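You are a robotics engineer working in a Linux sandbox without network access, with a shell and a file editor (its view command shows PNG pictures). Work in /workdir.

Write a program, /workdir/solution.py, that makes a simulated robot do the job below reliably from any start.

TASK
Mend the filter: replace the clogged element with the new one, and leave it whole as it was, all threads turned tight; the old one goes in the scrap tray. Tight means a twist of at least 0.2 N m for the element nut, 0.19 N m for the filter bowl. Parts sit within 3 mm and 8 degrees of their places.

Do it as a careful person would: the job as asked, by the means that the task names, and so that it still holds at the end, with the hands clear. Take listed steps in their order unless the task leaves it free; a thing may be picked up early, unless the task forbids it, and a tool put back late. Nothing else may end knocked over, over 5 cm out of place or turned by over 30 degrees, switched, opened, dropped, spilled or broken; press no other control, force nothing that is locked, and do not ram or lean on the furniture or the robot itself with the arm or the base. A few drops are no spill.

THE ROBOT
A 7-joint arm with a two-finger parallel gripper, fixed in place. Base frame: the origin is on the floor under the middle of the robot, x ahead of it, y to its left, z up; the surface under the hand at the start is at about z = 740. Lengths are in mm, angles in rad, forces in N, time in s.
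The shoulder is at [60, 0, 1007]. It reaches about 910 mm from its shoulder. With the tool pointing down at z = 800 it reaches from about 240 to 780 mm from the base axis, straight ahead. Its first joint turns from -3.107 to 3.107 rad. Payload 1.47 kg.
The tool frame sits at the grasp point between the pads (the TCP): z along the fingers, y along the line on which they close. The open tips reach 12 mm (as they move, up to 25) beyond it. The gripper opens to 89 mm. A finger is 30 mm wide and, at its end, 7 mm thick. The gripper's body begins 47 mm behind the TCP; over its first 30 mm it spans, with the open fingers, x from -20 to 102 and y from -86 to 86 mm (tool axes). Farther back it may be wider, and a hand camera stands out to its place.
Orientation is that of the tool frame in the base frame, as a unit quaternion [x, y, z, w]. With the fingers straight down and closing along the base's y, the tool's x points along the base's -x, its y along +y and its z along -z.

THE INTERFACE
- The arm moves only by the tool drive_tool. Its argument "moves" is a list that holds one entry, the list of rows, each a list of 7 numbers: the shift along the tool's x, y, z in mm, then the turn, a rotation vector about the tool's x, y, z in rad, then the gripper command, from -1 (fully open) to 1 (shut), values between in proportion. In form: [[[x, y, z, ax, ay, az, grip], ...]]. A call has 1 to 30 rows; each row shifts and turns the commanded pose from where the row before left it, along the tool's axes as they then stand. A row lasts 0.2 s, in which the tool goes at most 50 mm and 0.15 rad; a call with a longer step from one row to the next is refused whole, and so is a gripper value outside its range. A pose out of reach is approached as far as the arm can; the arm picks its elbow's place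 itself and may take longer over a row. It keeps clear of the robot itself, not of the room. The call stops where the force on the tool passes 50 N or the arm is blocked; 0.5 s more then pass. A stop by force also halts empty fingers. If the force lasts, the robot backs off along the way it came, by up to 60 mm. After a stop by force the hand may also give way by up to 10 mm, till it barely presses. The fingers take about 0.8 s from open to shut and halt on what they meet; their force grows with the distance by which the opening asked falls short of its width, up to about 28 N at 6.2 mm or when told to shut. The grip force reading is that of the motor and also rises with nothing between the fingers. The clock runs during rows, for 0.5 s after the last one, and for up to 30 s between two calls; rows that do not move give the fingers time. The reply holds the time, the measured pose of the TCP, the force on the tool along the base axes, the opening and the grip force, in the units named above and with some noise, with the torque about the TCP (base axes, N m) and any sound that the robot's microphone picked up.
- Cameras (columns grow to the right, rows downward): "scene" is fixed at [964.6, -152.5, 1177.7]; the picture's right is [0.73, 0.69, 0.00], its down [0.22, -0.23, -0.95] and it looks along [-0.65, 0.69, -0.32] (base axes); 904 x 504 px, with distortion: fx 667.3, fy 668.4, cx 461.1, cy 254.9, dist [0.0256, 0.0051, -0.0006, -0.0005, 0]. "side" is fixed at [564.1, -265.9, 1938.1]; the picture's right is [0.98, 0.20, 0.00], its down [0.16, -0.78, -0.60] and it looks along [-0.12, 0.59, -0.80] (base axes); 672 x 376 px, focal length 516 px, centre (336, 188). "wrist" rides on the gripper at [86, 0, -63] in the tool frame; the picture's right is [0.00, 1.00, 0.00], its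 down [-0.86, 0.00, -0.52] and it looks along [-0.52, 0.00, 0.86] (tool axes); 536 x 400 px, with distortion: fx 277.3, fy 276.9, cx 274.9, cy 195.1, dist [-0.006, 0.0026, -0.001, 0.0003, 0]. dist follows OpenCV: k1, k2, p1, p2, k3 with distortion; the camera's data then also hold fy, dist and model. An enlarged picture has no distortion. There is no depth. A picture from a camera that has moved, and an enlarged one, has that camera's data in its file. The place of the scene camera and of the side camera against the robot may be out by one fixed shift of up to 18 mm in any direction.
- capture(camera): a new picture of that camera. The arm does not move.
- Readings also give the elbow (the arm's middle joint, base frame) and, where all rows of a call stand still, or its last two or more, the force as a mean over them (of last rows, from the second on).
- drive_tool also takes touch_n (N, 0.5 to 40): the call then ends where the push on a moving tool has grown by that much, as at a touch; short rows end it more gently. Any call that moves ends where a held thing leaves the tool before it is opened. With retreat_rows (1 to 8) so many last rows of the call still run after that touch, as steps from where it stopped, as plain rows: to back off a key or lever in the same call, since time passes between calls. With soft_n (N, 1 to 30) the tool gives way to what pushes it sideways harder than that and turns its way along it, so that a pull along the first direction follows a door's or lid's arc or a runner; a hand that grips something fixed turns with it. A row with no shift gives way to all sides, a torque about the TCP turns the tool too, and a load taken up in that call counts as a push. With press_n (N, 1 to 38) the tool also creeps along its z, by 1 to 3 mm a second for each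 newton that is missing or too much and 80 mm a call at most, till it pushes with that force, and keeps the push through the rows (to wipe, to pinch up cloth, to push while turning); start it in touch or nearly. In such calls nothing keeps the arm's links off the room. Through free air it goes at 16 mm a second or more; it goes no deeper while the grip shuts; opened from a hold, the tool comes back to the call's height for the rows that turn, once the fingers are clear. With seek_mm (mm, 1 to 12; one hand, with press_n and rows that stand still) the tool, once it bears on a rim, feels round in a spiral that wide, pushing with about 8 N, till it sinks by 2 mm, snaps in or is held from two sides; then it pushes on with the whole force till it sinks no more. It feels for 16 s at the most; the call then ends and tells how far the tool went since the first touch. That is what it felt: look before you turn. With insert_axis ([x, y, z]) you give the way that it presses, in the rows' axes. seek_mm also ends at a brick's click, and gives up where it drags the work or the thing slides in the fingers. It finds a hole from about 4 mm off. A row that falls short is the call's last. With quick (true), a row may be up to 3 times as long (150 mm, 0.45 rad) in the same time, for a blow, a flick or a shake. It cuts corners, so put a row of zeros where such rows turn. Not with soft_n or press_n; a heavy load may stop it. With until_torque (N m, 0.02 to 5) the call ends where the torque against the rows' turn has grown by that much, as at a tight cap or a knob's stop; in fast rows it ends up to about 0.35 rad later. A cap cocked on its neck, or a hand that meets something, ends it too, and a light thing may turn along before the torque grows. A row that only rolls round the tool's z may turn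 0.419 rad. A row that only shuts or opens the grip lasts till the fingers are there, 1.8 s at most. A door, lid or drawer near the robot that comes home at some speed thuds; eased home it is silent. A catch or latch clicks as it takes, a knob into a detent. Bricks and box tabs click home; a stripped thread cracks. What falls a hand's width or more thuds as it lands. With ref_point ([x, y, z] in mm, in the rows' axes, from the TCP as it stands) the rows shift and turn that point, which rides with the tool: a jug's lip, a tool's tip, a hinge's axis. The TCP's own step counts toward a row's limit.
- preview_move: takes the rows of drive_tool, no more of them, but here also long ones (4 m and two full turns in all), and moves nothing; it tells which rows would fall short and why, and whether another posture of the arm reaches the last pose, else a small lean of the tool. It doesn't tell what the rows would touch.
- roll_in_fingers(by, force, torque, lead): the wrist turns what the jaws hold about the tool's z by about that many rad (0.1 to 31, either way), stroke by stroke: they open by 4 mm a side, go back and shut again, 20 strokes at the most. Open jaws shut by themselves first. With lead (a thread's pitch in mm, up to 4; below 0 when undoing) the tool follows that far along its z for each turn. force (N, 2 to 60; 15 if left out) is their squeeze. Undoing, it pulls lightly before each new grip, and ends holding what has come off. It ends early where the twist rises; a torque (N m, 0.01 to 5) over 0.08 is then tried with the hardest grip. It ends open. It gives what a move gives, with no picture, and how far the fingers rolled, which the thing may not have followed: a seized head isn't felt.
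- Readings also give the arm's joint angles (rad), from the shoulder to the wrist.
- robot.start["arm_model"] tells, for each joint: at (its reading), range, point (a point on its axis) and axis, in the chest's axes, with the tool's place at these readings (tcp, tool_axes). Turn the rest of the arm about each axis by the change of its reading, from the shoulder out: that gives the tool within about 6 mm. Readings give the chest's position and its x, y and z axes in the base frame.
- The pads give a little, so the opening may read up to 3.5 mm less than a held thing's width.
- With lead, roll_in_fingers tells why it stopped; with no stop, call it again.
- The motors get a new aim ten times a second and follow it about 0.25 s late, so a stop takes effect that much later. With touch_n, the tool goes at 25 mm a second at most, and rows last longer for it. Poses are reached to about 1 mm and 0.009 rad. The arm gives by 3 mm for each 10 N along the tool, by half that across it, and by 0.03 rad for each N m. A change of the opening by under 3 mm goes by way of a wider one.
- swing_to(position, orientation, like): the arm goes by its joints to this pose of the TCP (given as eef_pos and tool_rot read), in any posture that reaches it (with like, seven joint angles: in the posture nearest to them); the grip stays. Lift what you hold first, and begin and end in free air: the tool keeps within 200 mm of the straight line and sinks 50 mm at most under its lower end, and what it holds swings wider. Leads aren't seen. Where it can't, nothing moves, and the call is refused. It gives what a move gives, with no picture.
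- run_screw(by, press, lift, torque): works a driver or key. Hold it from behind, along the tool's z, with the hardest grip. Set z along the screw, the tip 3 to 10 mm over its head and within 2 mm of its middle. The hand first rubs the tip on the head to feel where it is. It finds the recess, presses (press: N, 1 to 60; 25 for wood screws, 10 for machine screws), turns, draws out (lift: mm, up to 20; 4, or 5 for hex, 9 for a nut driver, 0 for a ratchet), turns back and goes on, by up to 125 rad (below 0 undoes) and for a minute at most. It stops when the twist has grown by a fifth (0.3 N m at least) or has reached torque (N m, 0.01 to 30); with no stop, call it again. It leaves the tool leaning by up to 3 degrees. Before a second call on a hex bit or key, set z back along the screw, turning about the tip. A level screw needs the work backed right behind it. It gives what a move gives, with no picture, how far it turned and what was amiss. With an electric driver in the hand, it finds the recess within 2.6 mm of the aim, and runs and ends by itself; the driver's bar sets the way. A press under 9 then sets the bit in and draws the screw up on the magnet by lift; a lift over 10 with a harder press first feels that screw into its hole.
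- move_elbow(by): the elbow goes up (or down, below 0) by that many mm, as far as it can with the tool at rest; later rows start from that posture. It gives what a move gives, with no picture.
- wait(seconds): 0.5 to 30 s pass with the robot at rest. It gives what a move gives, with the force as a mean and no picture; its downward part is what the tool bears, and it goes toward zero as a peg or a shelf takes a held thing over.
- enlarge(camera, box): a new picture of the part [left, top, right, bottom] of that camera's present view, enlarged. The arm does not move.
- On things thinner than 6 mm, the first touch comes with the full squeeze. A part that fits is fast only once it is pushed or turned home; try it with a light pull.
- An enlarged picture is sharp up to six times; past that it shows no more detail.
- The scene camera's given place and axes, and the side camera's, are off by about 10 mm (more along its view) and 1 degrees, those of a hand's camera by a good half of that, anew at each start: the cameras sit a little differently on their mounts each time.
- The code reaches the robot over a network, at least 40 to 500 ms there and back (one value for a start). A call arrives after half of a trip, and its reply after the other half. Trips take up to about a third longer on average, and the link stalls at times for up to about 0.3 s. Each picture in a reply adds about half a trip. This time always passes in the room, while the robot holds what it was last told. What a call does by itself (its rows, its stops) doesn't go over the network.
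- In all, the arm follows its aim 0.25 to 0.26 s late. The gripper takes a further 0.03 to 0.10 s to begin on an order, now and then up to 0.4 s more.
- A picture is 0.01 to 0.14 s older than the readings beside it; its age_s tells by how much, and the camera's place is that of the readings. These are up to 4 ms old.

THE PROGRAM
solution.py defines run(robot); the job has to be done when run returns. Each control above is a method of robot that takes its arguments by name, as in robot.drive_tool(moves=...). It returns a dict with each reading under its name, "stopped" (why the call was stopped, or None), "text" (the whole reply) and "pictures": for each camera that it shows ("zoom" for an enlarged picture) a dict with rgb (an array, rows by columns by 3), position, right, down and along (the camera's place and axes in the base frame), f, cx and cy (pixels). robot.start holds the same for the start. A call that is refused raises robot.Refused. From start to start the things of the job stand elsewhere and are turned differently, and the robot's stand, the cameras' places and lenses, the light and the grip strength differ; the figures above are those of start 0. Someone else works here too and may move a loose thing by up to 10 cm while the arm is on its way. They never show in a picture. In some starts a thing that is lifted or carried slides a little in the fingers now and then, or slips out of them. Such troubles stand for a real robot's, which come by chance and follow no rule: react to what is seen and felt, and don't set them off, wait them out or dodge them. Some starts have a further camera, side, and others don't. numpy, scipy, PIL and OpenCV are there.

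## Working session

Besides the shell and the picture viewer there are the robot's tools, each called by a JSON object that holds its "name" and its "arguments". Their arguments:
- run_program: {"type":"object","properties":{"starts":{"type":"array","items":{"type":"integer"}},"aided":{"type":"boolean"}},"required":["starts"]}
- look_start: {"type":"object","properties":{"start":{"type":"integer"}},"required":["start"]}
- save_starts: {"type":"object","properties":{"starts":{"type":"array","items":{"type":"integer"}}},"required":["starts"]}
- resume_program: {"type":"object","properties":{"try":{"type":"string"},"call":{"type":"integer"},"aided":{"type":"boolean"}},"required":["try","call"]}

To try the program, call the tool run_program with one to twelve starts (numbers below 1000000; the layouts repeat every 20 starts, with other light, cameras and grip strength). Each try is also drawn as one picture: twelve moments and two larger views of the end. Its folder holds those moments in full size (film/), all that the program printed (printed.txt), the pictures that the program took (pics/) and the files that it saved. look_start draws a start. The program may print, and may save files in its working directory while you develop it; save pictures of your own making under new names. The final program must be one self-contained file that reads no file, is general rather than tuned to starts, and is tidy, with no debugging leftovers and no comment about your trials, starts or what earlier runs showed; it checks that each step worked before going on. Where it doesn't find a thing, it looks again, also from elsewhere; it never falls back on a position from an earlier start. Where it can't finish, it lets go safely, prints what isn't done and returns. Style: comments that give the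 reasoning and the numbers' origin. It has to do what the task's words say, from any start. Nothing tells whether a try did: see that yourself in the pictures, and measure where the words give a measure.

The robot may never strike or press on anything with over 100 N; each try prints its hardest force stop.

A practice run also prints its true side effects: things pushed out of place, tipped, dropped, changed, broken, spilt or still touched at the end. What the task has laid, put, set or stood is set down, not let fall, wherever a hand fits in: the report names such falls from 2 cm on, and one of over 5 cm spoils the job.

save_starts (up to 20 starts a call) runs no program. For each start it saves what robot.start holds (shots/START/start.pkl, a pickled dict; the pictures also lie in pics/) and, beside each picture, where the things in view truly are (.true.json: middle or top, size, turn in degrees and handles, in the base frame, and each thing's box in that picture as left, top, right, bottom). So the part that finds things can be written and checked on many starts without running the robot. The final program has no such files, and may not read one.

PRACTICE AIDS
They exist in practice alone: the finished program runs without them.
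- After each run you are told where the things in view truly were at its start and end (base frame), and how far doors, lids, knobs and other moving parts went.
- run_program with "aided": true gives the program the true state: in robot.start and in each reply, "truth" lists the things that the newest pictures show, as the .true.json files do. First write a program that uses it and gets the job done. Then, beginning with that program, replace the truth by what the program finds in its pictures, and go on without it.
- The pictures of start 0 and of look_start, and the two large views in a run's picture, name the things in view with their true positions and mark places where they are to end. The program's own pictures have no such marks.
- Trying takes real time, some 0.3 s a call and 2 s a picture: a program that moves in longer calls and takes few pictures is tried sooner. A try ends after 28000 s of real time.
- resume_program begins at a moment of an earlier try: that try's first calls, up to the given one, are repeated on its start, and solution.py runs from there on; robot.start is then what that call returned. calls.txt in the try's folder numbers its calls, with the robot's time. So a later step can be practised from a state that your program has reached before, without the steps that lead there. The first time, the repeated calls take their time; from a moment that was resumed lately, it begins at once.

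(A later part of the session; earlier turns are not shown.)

```bash
cd /workdir; cat src/d_arm.py; cat dev/harness.py
```

```text
# ---------------------------------------------------------------- the arm

SHOULDER = np.array([60, 0])
TIP = 25            # how far the fingertips reach past the TCP at openings under 45 mm
TURN = 2.4          # the hand's usual turn: camera toward the robot, wrist 0.7 rad short of its limit


def polar(position):
    """Distance and bearing from the axis of the arm's first joint."""
    x, y = np.moveaxis(np.asarray(position)[..., :2] - SHOULDER, -1, 0)
    return np.hypot(x, y), np.arctan2(y, x)


def cartesian(radius, bearing):
    return SHOULDER + radius * np.array([np.cos(bearing), np.sin(bearing)])


def wrapped(angle):
    return (angle + np.pi) % (2 * np.pi) - np.pi


def hand_axes(position, turn, lean=0):
    """Tool axes: fingers down, camera side turned from 'away from the robot', then raised by lean."""
    return Rotation.from_euler('ZXY', [polar(position)[1] + turn, np.pi, lean]).as_matrix()


def farthest(z):
    """Reach with the fingers down: the stretched arm is a 649 mm arc, 76 mm out, about z = 760."""
    return 70 + np.sqrt(max(649 ** 2 - (z - 760) ** 2, 0))


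class Arm:
    """Moves the hand in the coordinates (radius, bearing, z, turn, lean).

    Rows are steps from the commanded pose, which lies off the measured one whenever the arm flexes,
    so the commanded pose is kept here as the aim.
    """

    def __init__(self, robot):
        self.robot = robot
        self.grip = -1
        self.held = None
        self.mount = np.zeros(6)
        self.read(robot.start)
        self.aim = self.measured()
        # The hand camera in the tool frame, to aim enlargements without taking a picture first.
        view = View(robot.start['pictures']['wrist'])
        self.eye = (self.axes.T @ (view.origin - self.position), self.axes.T @ view.axes)
        self.lens = (view.f, view.centre, np.array(view.table.shape[::-1]))

    def read(self, reply):
        self.position = np.array(reply['eef_pos'], float)
        self.axes = Rotation.from_quat(reply['tool_rot']).as_matrix()
        self.joints = list(reply['joint angles'])
        self.opening = reply['opening']
        self.moment = reply['moment'][2]
        return bool(reply.get('stopped'))

    def measured(self):
        radius, bearing = polar(self.position)
        turn = np.arctan2(self.axes[0, 1], -self.axes[1, 1]) - bearing
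        turn = wrapped(turn + self.joints[6]) - self.joints[6]      # unwrapped as the wrist joint is
        return np.array([radius, bearing, self.position[2], turn, np.arctan2(self.axes[2, 0], -self.axes[2, 2])])

    def drive(self, steps, **options):
        """Run rows of shift and turn with the present grip. True if something stopped them."""
        rows = [np.round(step, 7).tolist() + [float(self.grip)] for step in steps]
        return any(self.read(self.robot.drive_tool(moves=[rows[k:k + 30]], **options)) for k in range(0, len(rows), 30))

    def rest(self):
        self.drive([np.zeros(6)] * 2)

    def check_hold(self):
        if self.held and self.opening < self.held.width - 6:
            self.held = None
            raise Slipped

    def go(self, goal, speed=200, **options):
        """Move the aim evenly to the goal, at most at that many mm a second. True if something stopped it."""
        change = np.abs(goal - self.aim)
        length = np.linalg.norm(change[:3] * [1, max(goal[0], self.aim[0]), 1])
        angle = change[1] + change[3] + change[4]
        count = int(max(length / (0.2 * speed), angle / (0.14 if length or change[4] else 0.4))) + 1
        frames = []
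        for radius, bearing, z, turn, lean in np.linspace(self.aim, goal, count + 1):
            position = np.r_[cartesian(radius, bearing), z]
            frames.append((position, hand_axes(position, turn, lean)))
        steps = [np.r_[axes.T @ (there - here), Rotation.from_matrix(axes.T @ turned).as_rotvec()]
                 for (here, axes), (there, turned) in zip(frames, frames[1:])]
        stopped = self.drive(steps + [np.zeros(6)], **options)
        self.aim = goal
        if stopped:
            self.rest()     # gives the fingers time to shut, should it have been a part slipping out
            self.aim = np.where(change > 1e-6, self.measured(), goal)
        self.check_hold()
        return stopped

    def move(self, position, turn, lean=0, **options):
        """Go on an arc about the robot, as near to the position as the reach allows."""
        radius, bearing = polar(position)
        return self.go(np.array([min(radius, farthest(position[2])), bearing, position[2], turn, lean]), **options)

    def slide(self, z, speed=25, touch=4):
        """Go straight up or down to z and stop at a touch. True if it touched."""
        return self.go(np.r_[self.aim[:2], z, self.aim[3:]], speed, touch_n=touch)

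    def roll(self, angle, sink=0, **options):
        """Turn about the upright, in the sense that tightens, and go down by sink meanwhile."""
        return self.go(self.aim - [0, 0, sink, angle, 0], **options)

    def rise(self, z):
        if self.aim[2] < z:
            self.go(np.r_[min(self.aim[0], farthest(z)), self.aim[1], z, self.aim[3:]], speed=100)

    def travel(self, position, turn):
        """Up first, then across."""
        self.rise(position[2])
        if self.move(position, turn):
            raise Failed('the arm was stopped on its way')

    def settle(self, position, turn):
        """Reach a nearby pose exactly: rows end some mm off, a move by the joints within 0.5 mm."""
        if self.move(position, turn, touch_n=5):
            return False
        orientation = Rotation.from_matrix(hand_axes(position, turn)).as_quat()
        try:
            self.read(self.robot.swing_to(position=[float(x) for x in position], orientation=orientation.tolist(),
                                          like=self.joints))
            self.aim = np.r_[polar(position), position[2], turn, 0]
        except self.robot.Refused:
            pass        # the check below decides whether the rows came close enough
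        self.check_hold()
        return np.linalg.norm(self.position - position) < 2.5

    def land(self, z):
        """Go down to a contact expected at z, the last 10 mm slowly. True if it touched."""
        return (self.aim[2] > z + 13 and self.slide(z + 10)) or self.slide(z - 8, speed=7, touch=3)

    def open(self, width):
        self.held = None
        self.grip = 1 - 2 * min(width, 89) / 89
        self.rest()

    def shut(self, width):
        """Grip hard. True if what is between the fingers has that width; the pads give up to 3.5 mm."""
        self.grip = 1
        self.rest()
        return abs(self.opening - width) < 3.5

    def twist(self, readings):
        """Mean twist in the sense of tightening; a single reading is good to about 0.04 N m."""
        moments = [self.moment]
        while len(moments) < readings:
            self.drive([np.zeros(6)])
            moments.append(self.moment)
        return np.mean(moments)

    def look(self):
        return View(self.robot.capture(camera='wrist')['pictures']['wrist'], self.mount)

    def look_closely(self, points):
        """An enlarged picture of these points, with room for 12 mm of error in their place."""
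        (place, axes), (f, centre, size) = self.eye, self.lens
        q = ((points - self.position) @ self.axes - place) @ axes
        depth = np.maximum(q[:, 2:], 20)
        pixels, room = centre + f * q[:, :2] / depth, 12 * f / depth
        low = np.clip((pixels - room).min(axis=0), 0, size - 40)
        high = np.clip((pixels + room).max(axis=0), low + 40, size)
        reply = self.robot.enlarge(camera='wrist', box=[int(x) for x in (*low, *high)])
        return View(reply['pictures']['zoom'], self.mount)



# ======================= development harness (never part of the final program)
import functools, pickle, traceback
np.set_printoptions(precision=2, suppress=True, linewidth=220)
_L = open('log.txt', 'w'); _S = dict(t=0, truth={}, depth=0, n=0, arm=None); _OV = []
def _log(*a): print(f"{_S['t']:6.1f}", '  ' * _S['depth'], *a, file=_L, flush=True)
def _short(x):
    if isinstance(x, Thing): return x.name
    if isinstance(x, View): return 'view'
    if isinstance(x, np.ndarray): return str(x) if x.size < 10 else 'arr'
    if isinstance(x, (list, tuple)): return '[' + ','.join(_short(y) for y in x[:4]) + ']'
    if isinstance(x, float): return f'{x:.2f}'
    if callable(x): return x.__name__
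    return str(x)[:90]
def _wrap(cls, name, pre=True):
    f = getattr(cls, name)
    @functools.wraps(f)
    def g(self, *a, **k):
        s = name + '(' + ', '.join(_short(x) for x in a) + ')'
        if pre: _log(s)
        _S['depth'] += 1
        try: r = f(self, *a, **k)
        except BaseException as e:
            _S['depth'] -= 1; _log(name, 'raised', repr(e)); raise
        _S['depth'] -= 1
        arm = self if isinstance(self, Arm) else self.arm
        extra = ''
        if name == 'find':
            t = _S['truth'].get({'filter': 'filter head'}.get(a[0].name, a[0].name)); extra = f'pose {a[0].pose}'
            if t: extra += f" err {a[0].pose[:2] - t.get('centre', t.get('top'))[:2]}"
        if name == 'calibrate': extra = f'mount {arm.mount} pose {self.filter.pose} table {self.table:.2f}'
        if name == 'offset_in_hand' and r is None: extra = 'UNSEEN'
        if name == 'offset_in_hand' and a[0].name in _S['truth']:
            t = _S['truth'][a[0].name]; extra = f"true {arm.axes.T @ (np.array(t['centre']) - arm.position) - [0, 0, a[0].hold - a[0].height / 2]} tilt {t['tilt']}"
        if name in ('settle', 'slide', 'shut', 'stroke', 'comes_away'): extra = f'p {arm.position} aimz {arm.aim[2]:.1f} M {arm.moment} turn {arm.aim[3]:.2f} tilt {arm.axes[:2, 2] * 1000} op {arm.opening} F {_S.get("F")}'
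        if (r is not None or extra) and not (name == 'twist' and a[0] == 1): _log(name if pre else s, '->', _short(r), extra)
        return r
    setattr(cls, name, g)
for _n in _JOB_WRAP if '_JOB_WRAP' in globals() else 'survey find pick_up set_down take_off lower_onto_filter screw_home tighten attempt withdraw stand_up grasp_lying'.split():
    if hasattr(Job, _n): _wrap(Job, _n)
for _n in 'calibrate feel offset_in_hand best_turn free_spot matches in_tray stroke comes_away'.split():
    if hasattr(Job, _n): _wrap(Job, _n, False)
for _n in 'settle slide shut twist'.split(): _wrap(Arm, _n, False)
_agree = View.agreement
def _agreement(self, shape, pose, tolerance=0.4):
    r = _agree(self, shape, pose, tolerance); _log(f'agreement {r:.2f} #{_S["n"]}')
    im = self._rgb.copy(); e = self.edges(shape, pose, 3 * tolerance)
    for q in self.project(placed(self.outline(shape, pose, 96)[0], pose)): cv2.circle(im, tuple(int(x) for x in np.rint(q).clip(-999, 9999)), 1, (255, 0, 0), -1)
    for q in e[1][np.abs(self.misfit(e, pose)) < tolerance]: cv2.circle(im, tuple(int(x) for x in np.rint(q)), 1, (0, 255, 0), -1)
    cv2.putText(im, f"{_S['n']} t{_S['t']:.0f} {r:.2f}", (4, 20), 0, 0.7, (255, 255, 0), 2); _S['n'] += 1
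    _OV.append(cv2.imencode('.jpg', im[..., ::-1])[1]); return r
View.agreement = _agreement
_vinit = View.__init__
def _init(self, picture, *a):
    _vinit(self, picture, *a); self._rgb = picture['rgb']
View.__init__ = _init
class _Spy:
    def __init__(s, r): s._r = r; s.start = r.start; s.Refused = r.Refused; s._see('start', r.start)
    def _see(s, n, r):
        if 'time_s' in r: _S['t'] = r['time_s']
        if 'contact_force' in r: _S['F'] = r.get('mean force', r['contact_force'])
        for t in sorted(r.get('truth') or [], key=lambda t: 'centre' in t): _S['truth'][t['name']] = t
        known = ('time_s', 'eef_pos', 'tool_rot', 'contact_force', 'mean force', 'moment', 'opening', 'grasp_force', 'joint angles', 'elbow', 'joints allow', 'chest', 'stopped')
        extra = [l[:200] for l in r['text'].split('\n') if l and not l.startswith(known)] if n not in ('capture', 'enlarge', 'start') else []
        st = r.get('stopped')
        if extra or (st and 'force on the tool changed' not in st): _log('!!', n, st, extra)
    def __getattr__(s, n):
        f = getattr(s._r, n)
        def g(**k):
            r = f(**k); s._see(n, r); return r
        return g
_run = run
def run(robot):
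    try: (_experiment if '_experiment' in globals() else _run)(_Spy(robot))
    except Exception: _log(traceback.format_exc()); raise
    finally: pickle.dump(_OV, open('ov.pkl', 'wb'))
```

```bash
cd /workdir; head -c 29000 src/e_job.py
```

```text
# ---------------------------------------------------------------- the job

CELL = 5            # of the map of bare table
TRIES = 5
SLACK_TWIST = 0.15  # a running thread takes under 0.05 N m


class Job:
    def __init__(self, robot):
        self.robot = robot
        self.arm = Arm(robot)
        self.table = 740        # as the task gives it; a touch on the filter corrects it
        self.filter = Thing('filter', PLATE, PLATE)
        self.tray = Thing('scrap tray', TRAY, TRAY)
        self.bowl = Part('filter bowl', BOWL, CAP, width=34, hold=101, seat=34, pitch=2, entry=40, twist=0.19)
        self.nut = Part('element nut', NUT, NUT_FACE, width=26, hold=27, seat=82.2, pitch=1, entry=88.2, twist=0.2)
        self.old, self.new = (Part(name, ELEMENT, ELEMENT_RIM, width=29.5, hold=36, seat=44.2, entry=44.2)
                              for name in ('clogged element', 'new element'))
        self.things = (self.filter, self.tray, self.bowl, self.nut, self.old, self.new)
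        self.on_filter = {self.bowl, self.nut, self.old}
        self.offset = self.as_gripped = np.nan      # of the held part, see pick_up
        self.side = np.arange(-900, 901, CELL)
        self.cells = grid(self.side, self.side, (0,))
        self.bare = np.zeros(len(self.cells), bool)

    # ------------------------------------------------------------ finding things

    def go_above(self, spot, turn=TURN, height=195):
        """At this height the fingers clear the whole filter, and the camera the leaning leaflet, at any turn."""
        if self.arm.held:
            height = max(160, self.arm.held.hold + STUD_TIP + 18)    # low, yet clear of stud and nut
        self.arm.travel(np.r_[spot[:2], self.table + height], turn)

    def mark_bare(self, view, mask):
        cells = self.cells + [0, 0, self.table]
        near = np.linalg.norm(cells - view.origin, axis=1) < 550    # further off, a small error reaches far
        self.bare |= near & view.lookup(mask, view.project(cells))

    def look(self):
        view = self.arm.look()
        self.mark_bare(view, cv2.morphologyEx(view.table.astype(np.uint8), cv2.MORPH_OPEN, np.ones((7, 7))) > 0)
        return view

    def matches(self, view, thing):
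        """Rough poses of what looks like the thing in this picture, best first."""
        spots = grid(*[np.arange(-800, 900, 48)] * 2)
        spots = spots[(polar(spots)[0] > 200) & (polar(spots)[0] < 800)]
        coloured, yaws = ~view.table, [0]
        if not isinstance(thing, Part):
            coloured, yaws = coloured & (view.red == (thing is self.tray)), np.arange(0, np.pi, np.pi / 20)
        taken = [other.pose for other in self.things if other is not thing and other.pose is not None]
        found = []
        for _, pose in search(view, thing.body, yaws, coloured, spots, self.table):
            if all(np.linalg.norm(pose[:2] - other[:2]) > 25 for other in taken + found):
                found.append(pose)
        return found

    def viewpoints(self, thing):
        """Where to look: its last place, where the fixed cameras see its like, then all over the table."""
        last = thing.pose
        if last is not None:
            yield last, TURN
        for camera in ('scene', 'side'):
            if camera in self.robot.start['pictures']:
                for pose in self.matches(View(self.robot.capture(camera=camera)['pictures'][camera]), thing)[:1]:
                    yield pose, TURN
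        if last is not None:
            yield last, -1.2
        middle = polar(self.robot.start['eef_pos'] if self.filter.pose is None else self.filter.pose)[1]
        for turn in (TURN, 0):
            for bearing in (0, 0.5, 1, -0.5, -1):
                yield cartesian(480, middle + bearing), turn

    def sightings(self, thing):
        """Rough poses of the thing, each seen from about above it."""
        for spot, turn in self.viewpoints(thing):
            self.go_above(spot, turn)
            view = self.look()
            for pose in self.matches(view, thing)[:3]:
                if np.linalg.norm(pose[:2] - self.arm.position[:2]) > 60:
                    self.go_above(pose, turn)
                    view = self.look()
                    again = [p for p in self.matches(view, thing) if np.linalg.norm(p[:2] - pose[:2]) < 60]
                    if not again:
                        continue
                    pose = again[0]
                yield view, pose
        raise Failed(f'the {thing.name} was not found')

    def confirm(self, thing, pose):
        """Take the thing's exact pose from a close look, if that shows an outline of the right size there."""
        view = self.arm.look_closely(placed(thing.body, pose))
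        pose, agreement = fit_pose(view, thing.rim, pose)
        brown = np.mean(view.hue[view.silhouette(thing.body, pose)] < -0.3) > 0.05
        if agreement < 0.25 or (thing in (self.old, self.new) and brown != (thing is self.old)):
            return False
        thing.pose = pose
        return True

    def find(self, thing):
        """Set the thing's pose from new pictures, and end about above it."""
        if thing.pose is not None and thing is not self.tray:
            self.go_above(thing.pose)
            if self.confirm(thing, thing.pose):
                return
        for view, pose in self.sightings(thing):
            if thing is self.tray:      # its red is proof enough, and it has room to spare
                thing.pose = pose
            elif not self.confirm(thing, pose):
                continue
            # What it hides counts as bare; room() adds its footprint again.
            self.mark_bare(view, cv2.dilate(view.silhouette(thing.body, pose).astype(np.uint8), np.ones((15, 15))) > 0)
            return

    def calibrate(self, views, pose):
        """Fit the filter's pose and the hand camera's mount together; plate and cap give two depths."""
        def sights(values):
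            plate = np.r_[values[:2], self.table, values[2]]
            for view in views:
                view.mount = values[3:]
            return [(view, shape, at) for view in views
                    for shape, at in ((PLATE, plate), (CAP, plate + [0, 0, self.bowl.seat, 0]))]

        spread = np.array([20, 20, 0.2, 6, 6, 6, 10, 10, 10])
        values = fit(sights, np.r_[pose[[0, 1, 3]], self.arm.mount], (14, 10, 6, 3, 1.5, 1), spread)
        if np.mean([view.agreement(shape, at) for view, shape, at in sights(values)]) < 0.45:
            return False
        self.filter.pose, self.arm.mount = np.r_[values[:2], self.table, values[2]], values[3:]
        return True

    def survey(self):
        """Find everything before taking the filter apart."""
        for _, pose in self.sightings(self.filter):
            views = []
            # Turning the hand parts the mount's error from the filter's place; shifting shows its tilt.
            for turn, shift in ((TURN, (0, 50, 0)), (TURN, (20, -50, 0)), (0.6, (0, 0, 0)), (-1.2, (0, 0, 0))):
                self.go_above(pose[:3] + hand_axes(pose, turn) @ shift, turn, height=205)
                self.look()
                views.append(self.arm.look_closely(placed(np.vstack([PLATE, BOWL + [0, 0, self.bowl.seat]]), pose)))
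            if self.calibrate(views, pose):
                break
        foot = self.feel(self.bowl, slack=15)
        if foot is None:
            raise Failed('the filter is not where it was seen')
        self.table += foot - self.bowl.seat
        self.calibrate(views, self.filter.pose)
        self.find(self.new)
        self.find(self.tray)

    # ------------------------------------------------------------ room on the table

    def room(self, points, but):
        """Distance from each point to the nearest thing, or to table that no picture has shown bare."""
        bare = self.bare.copy()
        for thing in self.things:
            if thing is not but and thing.pose is not None:
                own = placed(self.cells - thing.pose[:3], np.r_[0, 0, 0, -thing.pose[3]])
                bare &= (np.abs(own[:, :2]) > thing.body[:, :2].max(axis=0)).any(axis=1)
        distance = CELL * distance_transform_edt(bare.reshape(len(self.side), -1))
        return map_coordinates(distance, np.moveaxis((points[..., :2] - self.side[0]) / CELL, -1, 0), order=1)

    def best_turn(self, spot, opening, but):
        """The hand's turn that leaves most room, first for the fingers, then for body and camera."""
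        fingers = grid((-16, 0, 16), (-opening / 2 - 10, opening / 2 + 10), (0,))
        body = np.vstack([grid((-20, 20), (-70, 70), (0,)), grid((60, 110), (-25, 25), (0,))])
        turns = np.arange(-TURN, TURN + 0.1, 0.2)
        room = self.room(np.array([spot[:3] + np.vstack([fingers, body]) @ hand_axes(spot, turn).T for turn in turns]), but)
        score = 3 * room[:, :len(fingers)].min(axis=1).clip(0, 15) + room[:, len(fingers):].clip(0, 40).mean(axis=1)
        return turns[np.argmax(score - 0.3 * np.abs(turns - TURN))]

    def free_spot(self, part):
        """The spot nearest to the hand with room for it at any turn, else the roomiest in easy reach."""
        cells = self.cells[(polar(self.cells)[0] > 330) & (polar(self.cells)[0] < 620)]
        distance = np.linalg.norm(cells[:, :2] - self.arm.position[:2], axis=1)
        return cells[np.argmax(self.room(cells, part).clip(0, 100) - 0.1 * distance)]

    # ------------------------------------------------------------ handling parts

    def close_in(self, part, foot, turn):
        """Lower the open fingers round a standing part. True if nothing was in their way."""
        self.arm.open(part.width + 22)
        return (self.arm.settle(foot[:3] + [0, 0, part.height + TIP + 10], turn)
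                and not self.arm.slide(foot[2] + part.hold))

    def offset_in_hand(self, part, z):
        """Where the part's axis lies between the fingers (tool x, y) if its foot is at z; None if unseen."""
        pose = np.r_[self.arm.position + (self.arm.position[2] - z) * self.arm.axes[:, 2], 0]
        fitted, agreement = fit_pose(self.arm.look_closely(placed(part.rim, pose)), part.rim, pose, (4, 2, 1))
        # The fingers hide most of the outline.
        return (self.arm.axes.T @ (fitted - pose)[:3])[:2] if agreement > 0.04 else None

    def seen_in_hand(self):
        """A measure that changes by at least the distance that the held part slides along the tool's x or z."""
        offset = self.offset_in_hand(self.arm.held, self.arm.position[2] - self.arm.held.hold)
        return np.nan if offset is None else offset[0]

    def pick_up(self, part):
        for _ in range(TRIES):
            self.find(part)
            turn = self.best_turn(part.pose, part.width + 22, part)
            self.go_above(part.pose, turn)
            if self.close_in(part, part.pose, turn):
                # Someone may have moved it meanwhile. Along y the fingers centre it, along x they don't.
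                offset = self.offset_in_hand(part, part.pose[2])
                if offset is not None and (np.abs(offset) < [2, 4]).all() and self.arm.shut(part.width):
                    self.arm.held, self.offset = part, offset[0]
                    self.as_gripped = self.seen_in_hand()
                    return
                self.arm.open(part.width + 22)
        raise Failed(f'the {part.name} could not be picked up')

    def set_down(self, spot, floor, but):
        """Stand the held part on a floor that high over the table. False if it met something else."""
        part = self.arm.held
        turn = self.best_turn(spot, part.width + 16, but)
        self.go_above(spot, turn)
        z = self.table + floor + part.hold
        # A part that has slid in the fingers touches early, but not by as much as a thing in the way.
        if not self.arm.land(z) or self.arm.position[2] > z + 12:
            return False
        part.pose = np.r_[self.arm.position[:2], self.table + floor, 0]
        self.arm.open(part.width + 16)
        self.arm.slide(self.table + floor + part.height + TIP + 15)
        return True

    def park(self):
        for _ in range(TRIES):
            spot = self.free_spot(self.arm.held)
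            if self.set_down(spot, 0, self.arm.held):
                return
            self.bare &= np.linalg.norm(self.cells - spot, axis=1) > 50
        raise Failed('no free place to set a part down')

    def scrap(self):
        self.find(self.tray)
        self.set_down(self.tray.pose, TRAY_FLOOR, self.tray)

    # ------------------------------------------------------------ at the filter

    def on_axis(self, height):
        return np.r_[self.filter.pose[:2], self.table + height]

    def feel(self, part, slack=2):
        """The height of the part's foot on the filter, by a touch on its top; None if it isn't there."""
        if np.linalg.norm(self.arm.position[:2] - self.filter.pose[:2]) > 10:
            self.go_above(self.filter.pose)
        highest, lowest = part.entry + 7 + slack, part.seat - slack     # it may be perched on the stud's tip
        reach = part.height + TIP
        start = self.on_axis(max(highest + part.height, STUD_TIP) + TIP + 5)
        self.arm.rise(start[2])
        self.arm.open(14)       # wide enough to pass the stud, narrow enough to meet every part
        touched = self.arm.settle(start, TURN) and self.arm.slide(self.table + lowest + reach - 2, speed=7, touch=3)
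        foot = self.arm.position[2] - reach - self.table
        self.arm.slide(start[2])
        return foot if touched and lowest < foot < highest else None

    def regrip(self, part, turn):
        """Let go, turn the hand and grip again."""
        self.arm.open(part.width + 18)
        self.arm.roll(self.arm.aim[3] - turn)
        if not self.arm.shut(part.width):
            raise Failed(f'the {part.name} is no longer between the fingers')

    def stroke(self, part, angle, limit, press=0):
        """Turn the part from a new grip, following its thread. True if the twist rose to the limit."""
        self.regrip(part, np.sign(angle) * TURN)
        if press:
            self.arm.roll(0, sink=press)
        stopped = self.arm.roll(angle, sink=angle / (2 * np.pi) * part.pitch, until_torque=limit)
        if press:
            self.arm.roll(0, sink=-press)
        return stopped

    def foot_in_hand(self, part):
        return self.arm.aim[2] - part.hold - self.table

    def comes_away(self):
        """Try a slow pull, far below the filter's weight. True if the gripped part followed."""
        aim, z = self.arm.aim[2], self.arm.position[2]
        self.arm.slide(z + 4.5, speed=4, touch=4)
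        if self.arm.position[2] > z + 2.5:
            return True
        self.arm.roll(0, sink=self.arm.aim[2] - aim)
        return False

    def unscrew(self, part):
        """With the open fingers round the part: True once it is gripped and off its thread."""
        if self.foot_in_hand(part) > part.entry - 1:
            self.regrip(part, TURN)
            if not part.pitch or self.comes_away():
                return True
            # Caught by the thread's very start it jams; from further in, one sweep passes that point.
            self.stroke(part, TURN, SLACK_TWIST, press=0.7)
        while self.foot_in_hand(part) < part.entry + part.pitch:
            tight = self.foot_in_hand(part) < part.seat + 0.7
            stopped = self.stroke(part, -2 * TURN, 1 if tight else SLACK_TWIST)
            # Pull before letting go, since a part left on the thread's start may catch again.
            if self.foot_in_hand(part) > part.entry - 1.5 and self.comes_away():
                return True
            if stopped:
                break
        return False

    def take_off(self, part):
        """Undo the part if it is threaded, and lift it clear. False if it isn't on the filter."""
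        for _ in range(TRIES):
            self.find(self.filter)
            foot = self.feel(part)
            if foot is None:
                return False
            if self.close_in(part, self.on_axis(foot), TURN) and self.unscrew(part):
                self.arm.held, self.as_gripped = part, np.nan
                if not self.arm.slide(self.table + STUD_TIP + 10 + part.hold, touch=5):
                    return True
            self.arm.open(part.width + 22)
        raise Failed(f'the {part.name} does not come off')

    def fetch(self, part):
        """Get the part into the hand, from wherever it is."""
        if self.arm.held is not part and not (part in self.on_filter and self.take_off(part)):
            self.pick_up(part)
        self.on_filter.discard(part)
        part.pose = None

    def lower_onto_filter(self, part):
        """Leave the held part on its seat or the start of its thread. False if it is still held."""
        self.find(self.filter)
        if not abs(self.seen_in_hand() - self.as_gripped) < 2:
            return False
        start = self.on_axis(STUD_TIP + 8 + part.hold)
        if not self.arm.settle(start - self.offset * hand_axes(start, TURN)[:, 0], TURN):
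            return False
        z = self.table + part.entry + part.hold
        if self.arm.slide(z - 5, speed=8, touch=3) and self.arm.position[2] < z + 3:
            self.on_filter.add(part)
            self.arm.open(part.width + 22)
            return True
        self.arm.slide(start[2])
        return False

    def screw_home(self, part):
        """Run the part from the start of its thread down to its seat. False if it doesn't get there."""
        foot = self.feel(part)
        if foot is None or not self.close_in(part, self.on_axis(foot), TURN):
            return False
        stopped = self.stroke(part, 2 * TURN, SLACK_TWIST, press=1)
        if self.comes_away():
            self.arm.land(self.table + foot + part.hold)
            return False
        while not stopped and self.foot_in_hand(part) > part.seat - 1:
            stopped = self.stroke(part, 2 * TURN, SLACK_TWIST)
        return True

    def tighten(self, part):
        """Turn on in small steps, reading the twist at rest, until it is well over what is asked."""
        if not self.close_in(part, self.on_axis(part.seat), TURN):
            return False
        zero = self.arm.twist(8)
        if not self.arm.shut(part.width):
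            return False
        best, best_step = 0, 0
        for step in range(80):      # the 4.8 rad of one stroke
            self.arm.roll(0.06)
            if self.arm.twist(1) - zero > max(best - 0.03, 0.8 * part.twist):
                best, best_step = max((best, best_step), (self.arm.twist(6) - zero, step))
            # Weak fingers slip over the knurl short of the aim; after two more of its flats they'll do no better.
            if best > 1.7 * part.twist or (best > 1.2 * part.twist and step > best_step + 21):
                print(f'{part.name}: tight at {best:.2f} N m')
                return True
        return False

    # ------------------------------------------------------------ the steps

    def remove(self, part):
        self.fetch(part)
        self.park()
        return True

    def discard(self, part):
        self.fetch(part)
        self.scrap()
        return self.arm.held is None

    def fit_on(self, part):
        self.fetch(part)
        if not self.lower_onto_filter(part):
            self.park()
            return False
        done = not part.pitch or self.screw_home(part)
        self.arm.open(part.width + 22)
        foot = self.feel(part)
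        # Only a part that is down on its seat is tightened, never one that binds on a crossed thread.
        done = done and foot is not None and foot < part.seat + 1.2 and (not part.pitch or self.tighten(part))
        self.arm.open(part.width + 22)
        return done

    def attempt(self, step, part):
        for _ in range(TRIES):
            try:
                if step(part):
                    return
            except Slipped:
                print(f'the {part.name} slipped out of the fingers')
                part.pose = np.r_[self.arm.position[:2], self.table, 0]
        raise Failed('too many tries')

    def withdraw(self):
        """Let go safely and take the hand well clear."""
        if self.arm.held:
            try:
                self.park()
            except (Failed, Slipped):
                pass
        self.arm.rise(self.table + 240)


def run(robot):
    job = Job(robot)
    steps = [('take off the filter bowl', job.remove, job.bowl),
             ('take off the element nut', job.remove, job.nut),
             ('put the clogged element in the scrap tray', job.discard, job.old),
             ('fit the new element', job.fit_on, job.new),
             ('tighten the element nut', job.fit_on, job.nut),
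             ('tighten the filter bowl', job.fit_on, job.bowl)]
    try:
        job.survey()
        while steps:
            job.attempt(*steps[0][1:])
            steps.pop(0)
        print('the filter is mended')
    except (Failed, robot.Refused) as trouble:
        print(f'stopped: {trouble}. Not done: ' + '; '.join(words for words, _, _ in steps))
    job.withdraw()
```

```bash
cd /workdir; for s in 3 18; do echo "=== $s"; grep -n -B14 -A12 '!!' runs/015_start$s/log.txt | cut -c1-260 | head -120; done
```

```text
=== 3
175- 491.5    pick_up(new element)
176- 491.5      find(new element)
177- 501.5        agreement 0.65 #22
178- 501.5      find -> None pose [ 519.29 -121.08  739.8     0.29] err [ 0.29 -1.08]
179- 501.5      best_turn([ 519.29 -121.08  739.8     0.29], 51.50, new element) -> -1.00 
180- 515.3      settle([ 519.29 -121.08  812.8 ], -1.00) -> True p [ 519.3 -120.8  813. ] aimz 812.8 M -0.01 turn -1.00 tilt [ 0. -0.] op 51.6 F [0.1, 0.7, 0.5]
181- 517.6      slide(775.80) -> False p [ 519.1 -120.5  776.4] aimz 775.8 M -0.02 turn -1.00 tilt [ 0. -0.] op 51.6 F [0.2, -0.5, -0.2]
182- 517.6        agreement 0.58 #23
183- 517.6      offset_in_hand(new element, 739.80) -> [0.64 0.23] true [-0.51 -0.06  0.4 ] tilt 0
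184- 519.2      shut(29.50) -> True p [ 519.2 -120.4  776.4] aimz 775.8 M -0.02 turn -1.00 tilt [ 0. -0.] op 29.4 F [-0.34, -0.04, -0.07]
185- 519.2        agreement 0.12 #24
186- 519.2      offset_in_hand(new element, 740.40) -> [0.6  0.45] true [-0.44  0.07  0.4 ] tilt 0
187- 519.2    lower_onto_filter(new element)
188- 519.2      find(filter)
189: 526.0        !! drive_tool stopped in row 19: the held thing left the tool; the commanded pose is now the measured one ['heard: thud']
190- 527.0      find raised Slipped()
191- 527.0    lower_onto_filter raised Slipped()
192- 527.0    pick_up(new element)
193- 527.0      find(new element)
194- 529.8        agreement 0.09 #25
195- 531.0        matches(view, new element) -> [[548.75 -49.75 739.8    0.  ],[ 606.75 -168.75  739.8     0.  ]] 
196- 532.7        matches(view, new element) -> [[548.75 -49.75 739.8    0.  ],[624.75  10.75 739.8    0.  ]] 
197- 532.7        agreement 0.11 #26
198- 535.1        matches(view, new element) -> [] 
199- 535.1        matches(view, new element) -> [[632.25 195.25 739.8    0.  ],[541.25 311.25 739.8    0.  ]] 
200- 539.4        matches(view, new element) -> [[758.25 137.25 739.8    0.  ],[821.75 142.25 739.8    0.  ]] 
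201- 541.6        matches(view, new element) -> [] 
=== 18
54- 116.5      stroke(filter bowl, -4.80, 0.15) -> False p [587.3 136.7 876.2] aimz 878.0 M -0.02 turn 2.40 tilt [-0.96 -3.88] op 33.8 F [3.5, -3.8, 1.7]
55- 123.2        shut(34) -> True p [586.5 136.3 875.8] aimz 878.0 M -0.05 turn -2.40 tilt [-0.17  4.47] op 34.1 F [-0.83, -1.03, 1.25]
56- 131.9      stroke(filter bowl, -4.80, 0.15) -> False p [586.4 137.1 877.5] aimz 879.5 M -0.01 turn 2.40 tilt [2.42 1.47] op 34.1 F [-1.6, -2.5, 5.6]
57- 133.7        slide(882.00) -> False p [586.3 137.1 877.5] aimz 882.0 M 0.0 turn 2.40 tilt [4.36 0.99] op 34.1 F [2.2, -2.3, 1.3]
58- 134.8      comes_away() -> False p [586.3 137.1 877.5] aimz 879.5 M -0.01 turn 2.40 tilt [4.36 0.99] op 34.1 F [0.6, -2.0, 3.0]
59- 141.1        shut(34) -> True p [586.7 136.6 877.5] aimz 879.5 M 0.03 turn -2.40 tilt [3.51 1.92] op 34.1 F [-0.03, -0.34, 2.74]
60- 149.8      stroke(filter bowl, -4.80, 0.15) -> False p [587.1 137.1 878.8] aimz 881.0 M 0.03 turn 2.40 tilt [-2.42 -1.47] op 34.1 F [-1.3, -0.6, 6.9]
61- 151.4        slide(883.30) -> False p [586.6 136.8 878.8] aimz 883.3 M 0.01 turn 2.40 tilt [0. 0.] op 34.1 F [0.3, 0.7, 2.8]
62- 152.5      comes_away() -> False p [587.  137.  878.8] aimz 881.0 M 0.02 turn 2.40 tilt [-0.48 -1.94] op 34.1 F [-0.4, -1.3, 5.6]
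63- 159.4        shut(34) -> True p [586.6 137.1 878.9] aimz 881.0 M 0.0 turn -2.40 tilt [5.27 2.87] op 33.6 F [-0.35, -0.42, 4.23]
64- 168.1      stroke(filter bowl, -4.80, 0.15) -> False p [587.  137.5 878.9] aimz 882.5 M -0.05 turn 2.40 tilt [-2.42 -1.46] op 33.6 F [-0.4, -0.2, 4.9]
65- 169.4        slide(883.40) -> False p [587.  137.4 878.9] aimz 883.4 M -0.01 turn 2.40 tilt [-1.94  0.48] op 33.6 F [-1.7, 0.2, 4.7]
66- 170.6      comes_away() -> False p [586.8 137.3 879. ] aimz 882.5 M -0.01 turn 2.40 tilt [0.48 1.94] op 33.6 F [-0.2, -0.5, 5.7]
67- 177.6        shut(34) -> True p [587.  136.9 878.8] aimz 882.5 M -0.04 turn -2.40 tilt [2.55 3.67] op 33.4 F [0.37, -0.85, 5.41]
68: 178.8        !! drive_tool stopped in row 3: the torque grew by the amount asked; the commanded pose is now the measured one []
69- 179.9      stroke(filter bowl, -4.80, 0.15) -> True p [587.2 137.4 878.8] aimz 878.8 M 0.01 turn -2.28 tilt [2.34 3.81] op 33.4 F [0.3, 0.22, 0.36]
70- 181.5      find(filter)
71- 186.3        agreement 0.14 #20
72- 187.9        matches(view, filter) -> [[589.   139.   739.8    2.83]] 
73- 187.9        agreement 0.13 #21
74- 187.9        matches(view, filter) -> [[613.   151.   739.8    2.98],[583.   187.   739.8    1.26],[349.  715.  739.8   0. ],[667.  175.  739.8   1.1]] 
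75- 194.3        matches(view, filter) -> [[589.   139.   739.8    2.83]] 
76- 194.3        agreement 0.50 #22
77- 194.3      find -> None pose [586.32 138.39 739.8    2.84] err [-0.68  1.39]
78- 201.8        settle([586.32 138.39 908.8 ], 2.40) -> True p [586.6 138.6 909. ] aimz 908.8 M -0.02 turn 2.40 tilt [2.9 3.4] op 13.7 F [0.1, 0.4, -0.8]
79- 206.3        slide(884.80) -> True p [586.2 137.7 895. ] aimz 895.0 M 0.0 turn 2.40 tilt [2.9 3.4] op 13.7 F [-0.41, -0.03, 0.36]
80- 207.9        slide(908.80) -> False p [586.2 138.8 908.6] aimz 908.8 M 0.01 turn 2.40 tilt [2.9 3.4] op 13.7 F [0.7, -0.4, -0.1]
--
84- 217.8      shut(34) -> True p [586.1 137.5 880.6] aimz 881.0 M -0.01 turn 2.40 tilt [0. 0.] op 33.2 F [-1.04, -1.02, 0.65]
85- 220.5        slide(885.10) -> True p [586.1 137.5 880.6] aimz 880.6 M 0.04 turn 2.40 tilt [0. 0.] op 33.2 F [-2.47, -2.59, 0.16]
86- 221.6      comes_away() -> False p [586.1 137.5 880.6] aimz 881.0 M -0.03 turn 2.40 tilt [0. 0.] op 33.2 F [-1.4, -2.6, 0.0]
87- 225.7        shut(34) -> True p [586.2 137.4 881.5] aimz 881.0 M 0.01 turn 2.40 tilt [-2.42 -1.46] op 33.1 F [-0.91, -1.34, 0.52]
88- 232.5      stroke(filter bowl, 2.40, 0.15) -> False p [587.7 137.2 880.9] aimz 880.2 M 0.03 turn 0.00 tilt [1.98 0.25] op 33.1 F [3.4, -2.7, 0.7]
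89- 238.5        shut(34) -> True p [586.9 137.4 882. ] aimz 880.2 M 0.0 turn -2.40 tilt [4.31 4.63] op 33.4 F [1.68, -0.49, 0.17]
90- 247.3      stroke(filter bowl, -4.80, 0.15) -> False p [586.1 137.9 883.3] aimz 881.8 M -0.02 turn 2.40 tilt [ 0.98 -4.36] op 33.4 F [1.2, -2.8, 1.9]
91- 249.9        slide(887.80) -> False p [587.1 139.2 888.8] aimz 887.8 M -0.01 turn 2.40 tilt [0. 0.] op 33.4 F [0.3, 0.0, -1.4]
92- 249.9      comes_away() -> True p [587.1 139.2 888.8] aimz 887.8 M -0.01 turn 2.40 tilt [0. 0.] op 33.4 F [0.3, 0.0, -1.4]
93- 253.3      slide(944.80) -> False p [586.  138.1 945.8] aimz 944.8 M 0.01 turn 2.40 tilt [0. 0.] op 33.4 F [0.5, -0.2, -0.6]
94- 253.3    take_off -> True 
95- 253.3    free_spot(filter bowl) -> [600. -25.   0.] 
96- 253.3    set_down([600. -25.   0.], 0, filter bowl)
97- 253.3      best_turn([600. -25.   0.], 50, filter bowl) -> -1.60 
98: 258.7      !! drive_tool stopped in row 17: the held thing left the tool; the commanded pose is now the measured one ['heard: thud']
99- 259.9    set_down raised Slipped()
100- 259.9    pick_up(filter bowl)
101- 259.9      find(filter bowl)
102- 263.8        agreement 0.02 #23
103- 265.4        matches(view, filter bowl) -> [] 
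104- 265.4        matches(view, filter bowl) -> [] 
105- 265.4        matches(view, filter bowl) -> [[517.12 143.12 739.8    0.  ]] 
106- 269.2        matches(view, filter bowl) -> [[565.12 267.62 739.8    0.  ]] 
107- 271.5        matches(view, filter bowl) -> [[546.12 291.88 739.8    0.  ],[781.38 310.88 739.8    0.  ]] 
108- 271.5        agreement 0.07 #24
109- 279.3        matches(view, filter bowl) -> [[623.12  -0.88 739.8    0.  ],[608.38 287.12 739.8    0.  ],[637.38  95.12 739.8    0.  ]] 
110- 281.3        matches(view, filter bowl) -> [[627.88  -5.62 739.8    0.  ]] 
```

```bash
cd /workdir; grep -n -E 'attempt|offset_in_hand|lower_onto|!!|set_down' runs/015_start17/log.txt | cut -c1-220 | tail -75
```

```text
35:  50.2  attempt(remove, filter bowl)
81: 200.8    set_down([430.  25.   0.], 0, filter bowl)
86: 215.5    set_down -> True 
87: 215.5  attempt(remove, element nut)
121: 370.5        !! drive_tool stopped in row 2: the torque grew by the amount asked; the commanded pose is now the measured one []
146: 434.2    set_down([ 450. -100.    0.], 0, element nut)
151: 454.5    set_down -> True 
152: 454.5  attempt(discard, clogged element)
169: 493.5    set_down([577.   289.   739.8    1.57], 4, scrap tray)
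174: 513.4    set_down -> True 
175: 513.4  attempt(fit_on, new element)
184: 537.0      offset_in_hand(new element, 739.80) -> [-0.4   0.52] true [-1.    1.07 -0.2 ] tilt 0
187: 538.7      offset_in_hand(new element, 739.80) -> [-1.01 -0.04] true [-0.49  0.15 -0.2 ] tilt 0
188: 538.7    lower_onto_filter(new element)
193: 547.4      offset_in_hand(new element, 864.70) -> [-2.48  0.65] true [-0.68  0.9  -0.3 ] tilt 0
197: 557.6    lower_onto_filter -> False 
199: 557.6    set_down([ 595. -150.    0.], 0, new element)
204: 577.8    set_down -> True 
213: 601.2      offset_in_hand(new element, 739.80) -> [-0.05  1.28] true [-0.75  1.14 -0.2 ] tilt 0
216: 603.0      offset_in_hand(new element, 740.00) -> [-0.48  0.18] true [-0.93 -0.43  0.  ] tilt 0
217: 603.0    lower_onto_filter(new element)
222: 611.3      offset_in_hand(new element, 864.50) -> [-1.78 -0.29] true [-1.04  0.08  0.5 ] tilt 0
226: 621.3    lower_onto_filter -> False 
228: 621.3    set_down([ 595. -150.    0.], 0, new element)
233: 641.9    set_down -> True 
242: 665.2      offset_in_hand(new element, 739.80) -> [0.32 1.06] true [-0.12  0.96 -1.1 ] tilt 0
245: 667.0      offset_in_hand(new element, 739.00) -> [-1.57  0.  ] true [-0.18 -0.52 -1.  ] tilt 0
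246: 667.0    lower_onto_filter(new element)
251: 675.3      offset_in_hand(new element, 864.10) -> [-4.38 -0.69] true [-0.76 -0.23 -1.9 ] tilt 0
252: 675.3    lower_onto_filter -> False 
254: 675.3    set_down([ 595. -150.    0.], 0, new element)
259: 694.8    set_down -> True 
268: 718.2      offset_in_hand(new element, 739.80) -> [-0.77  1.59] true [-1.55  1.   -0.2 ] tilt 0
271: 719.9      offset_in_hand(new element, 740.00) -> [-1.16  0.24] true [-0.99  0.17 -0.  ] tilt 0
272: 719.9    lower_onto_filter(new element)
277: 728.4      offset_in_hand(new element, 864.30) -> [-2.84  0.08] true [-1.84  0.14  0.3 ] tilt 0
281: 738.4    lower_onto_filter -> False 
283: 738.4    set_down([ 595. -150.    0.], 0, new element)
288: 758.4    set_down -> True 
297: 781.7      offset_in_hand(new element, 739.80) -> [-0.85 -0.08] true [-1.15 -0.07  0.5 ] tilt 0
300: 783.5      offset_in_hand(new element, 740.70) -> [0.01 0.45] true [-1.06  0.02  0.7 ] tilt 0
301: 783.5    lower_onto_filter(new element)
306: 791.7      offset_in_hand(new element, 864.70) -> [-1.45  0.02] true [-1.74 -0.23  0.7 ] tilt 0
310: 803.8    lower_onto_filter -> False 
312: 803.8    set_down([ 595. -150.    0.], 0, new element)
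317: 824.0    set_down -> True 
318: 824.0  attempt raised Failed('too many tries')
```

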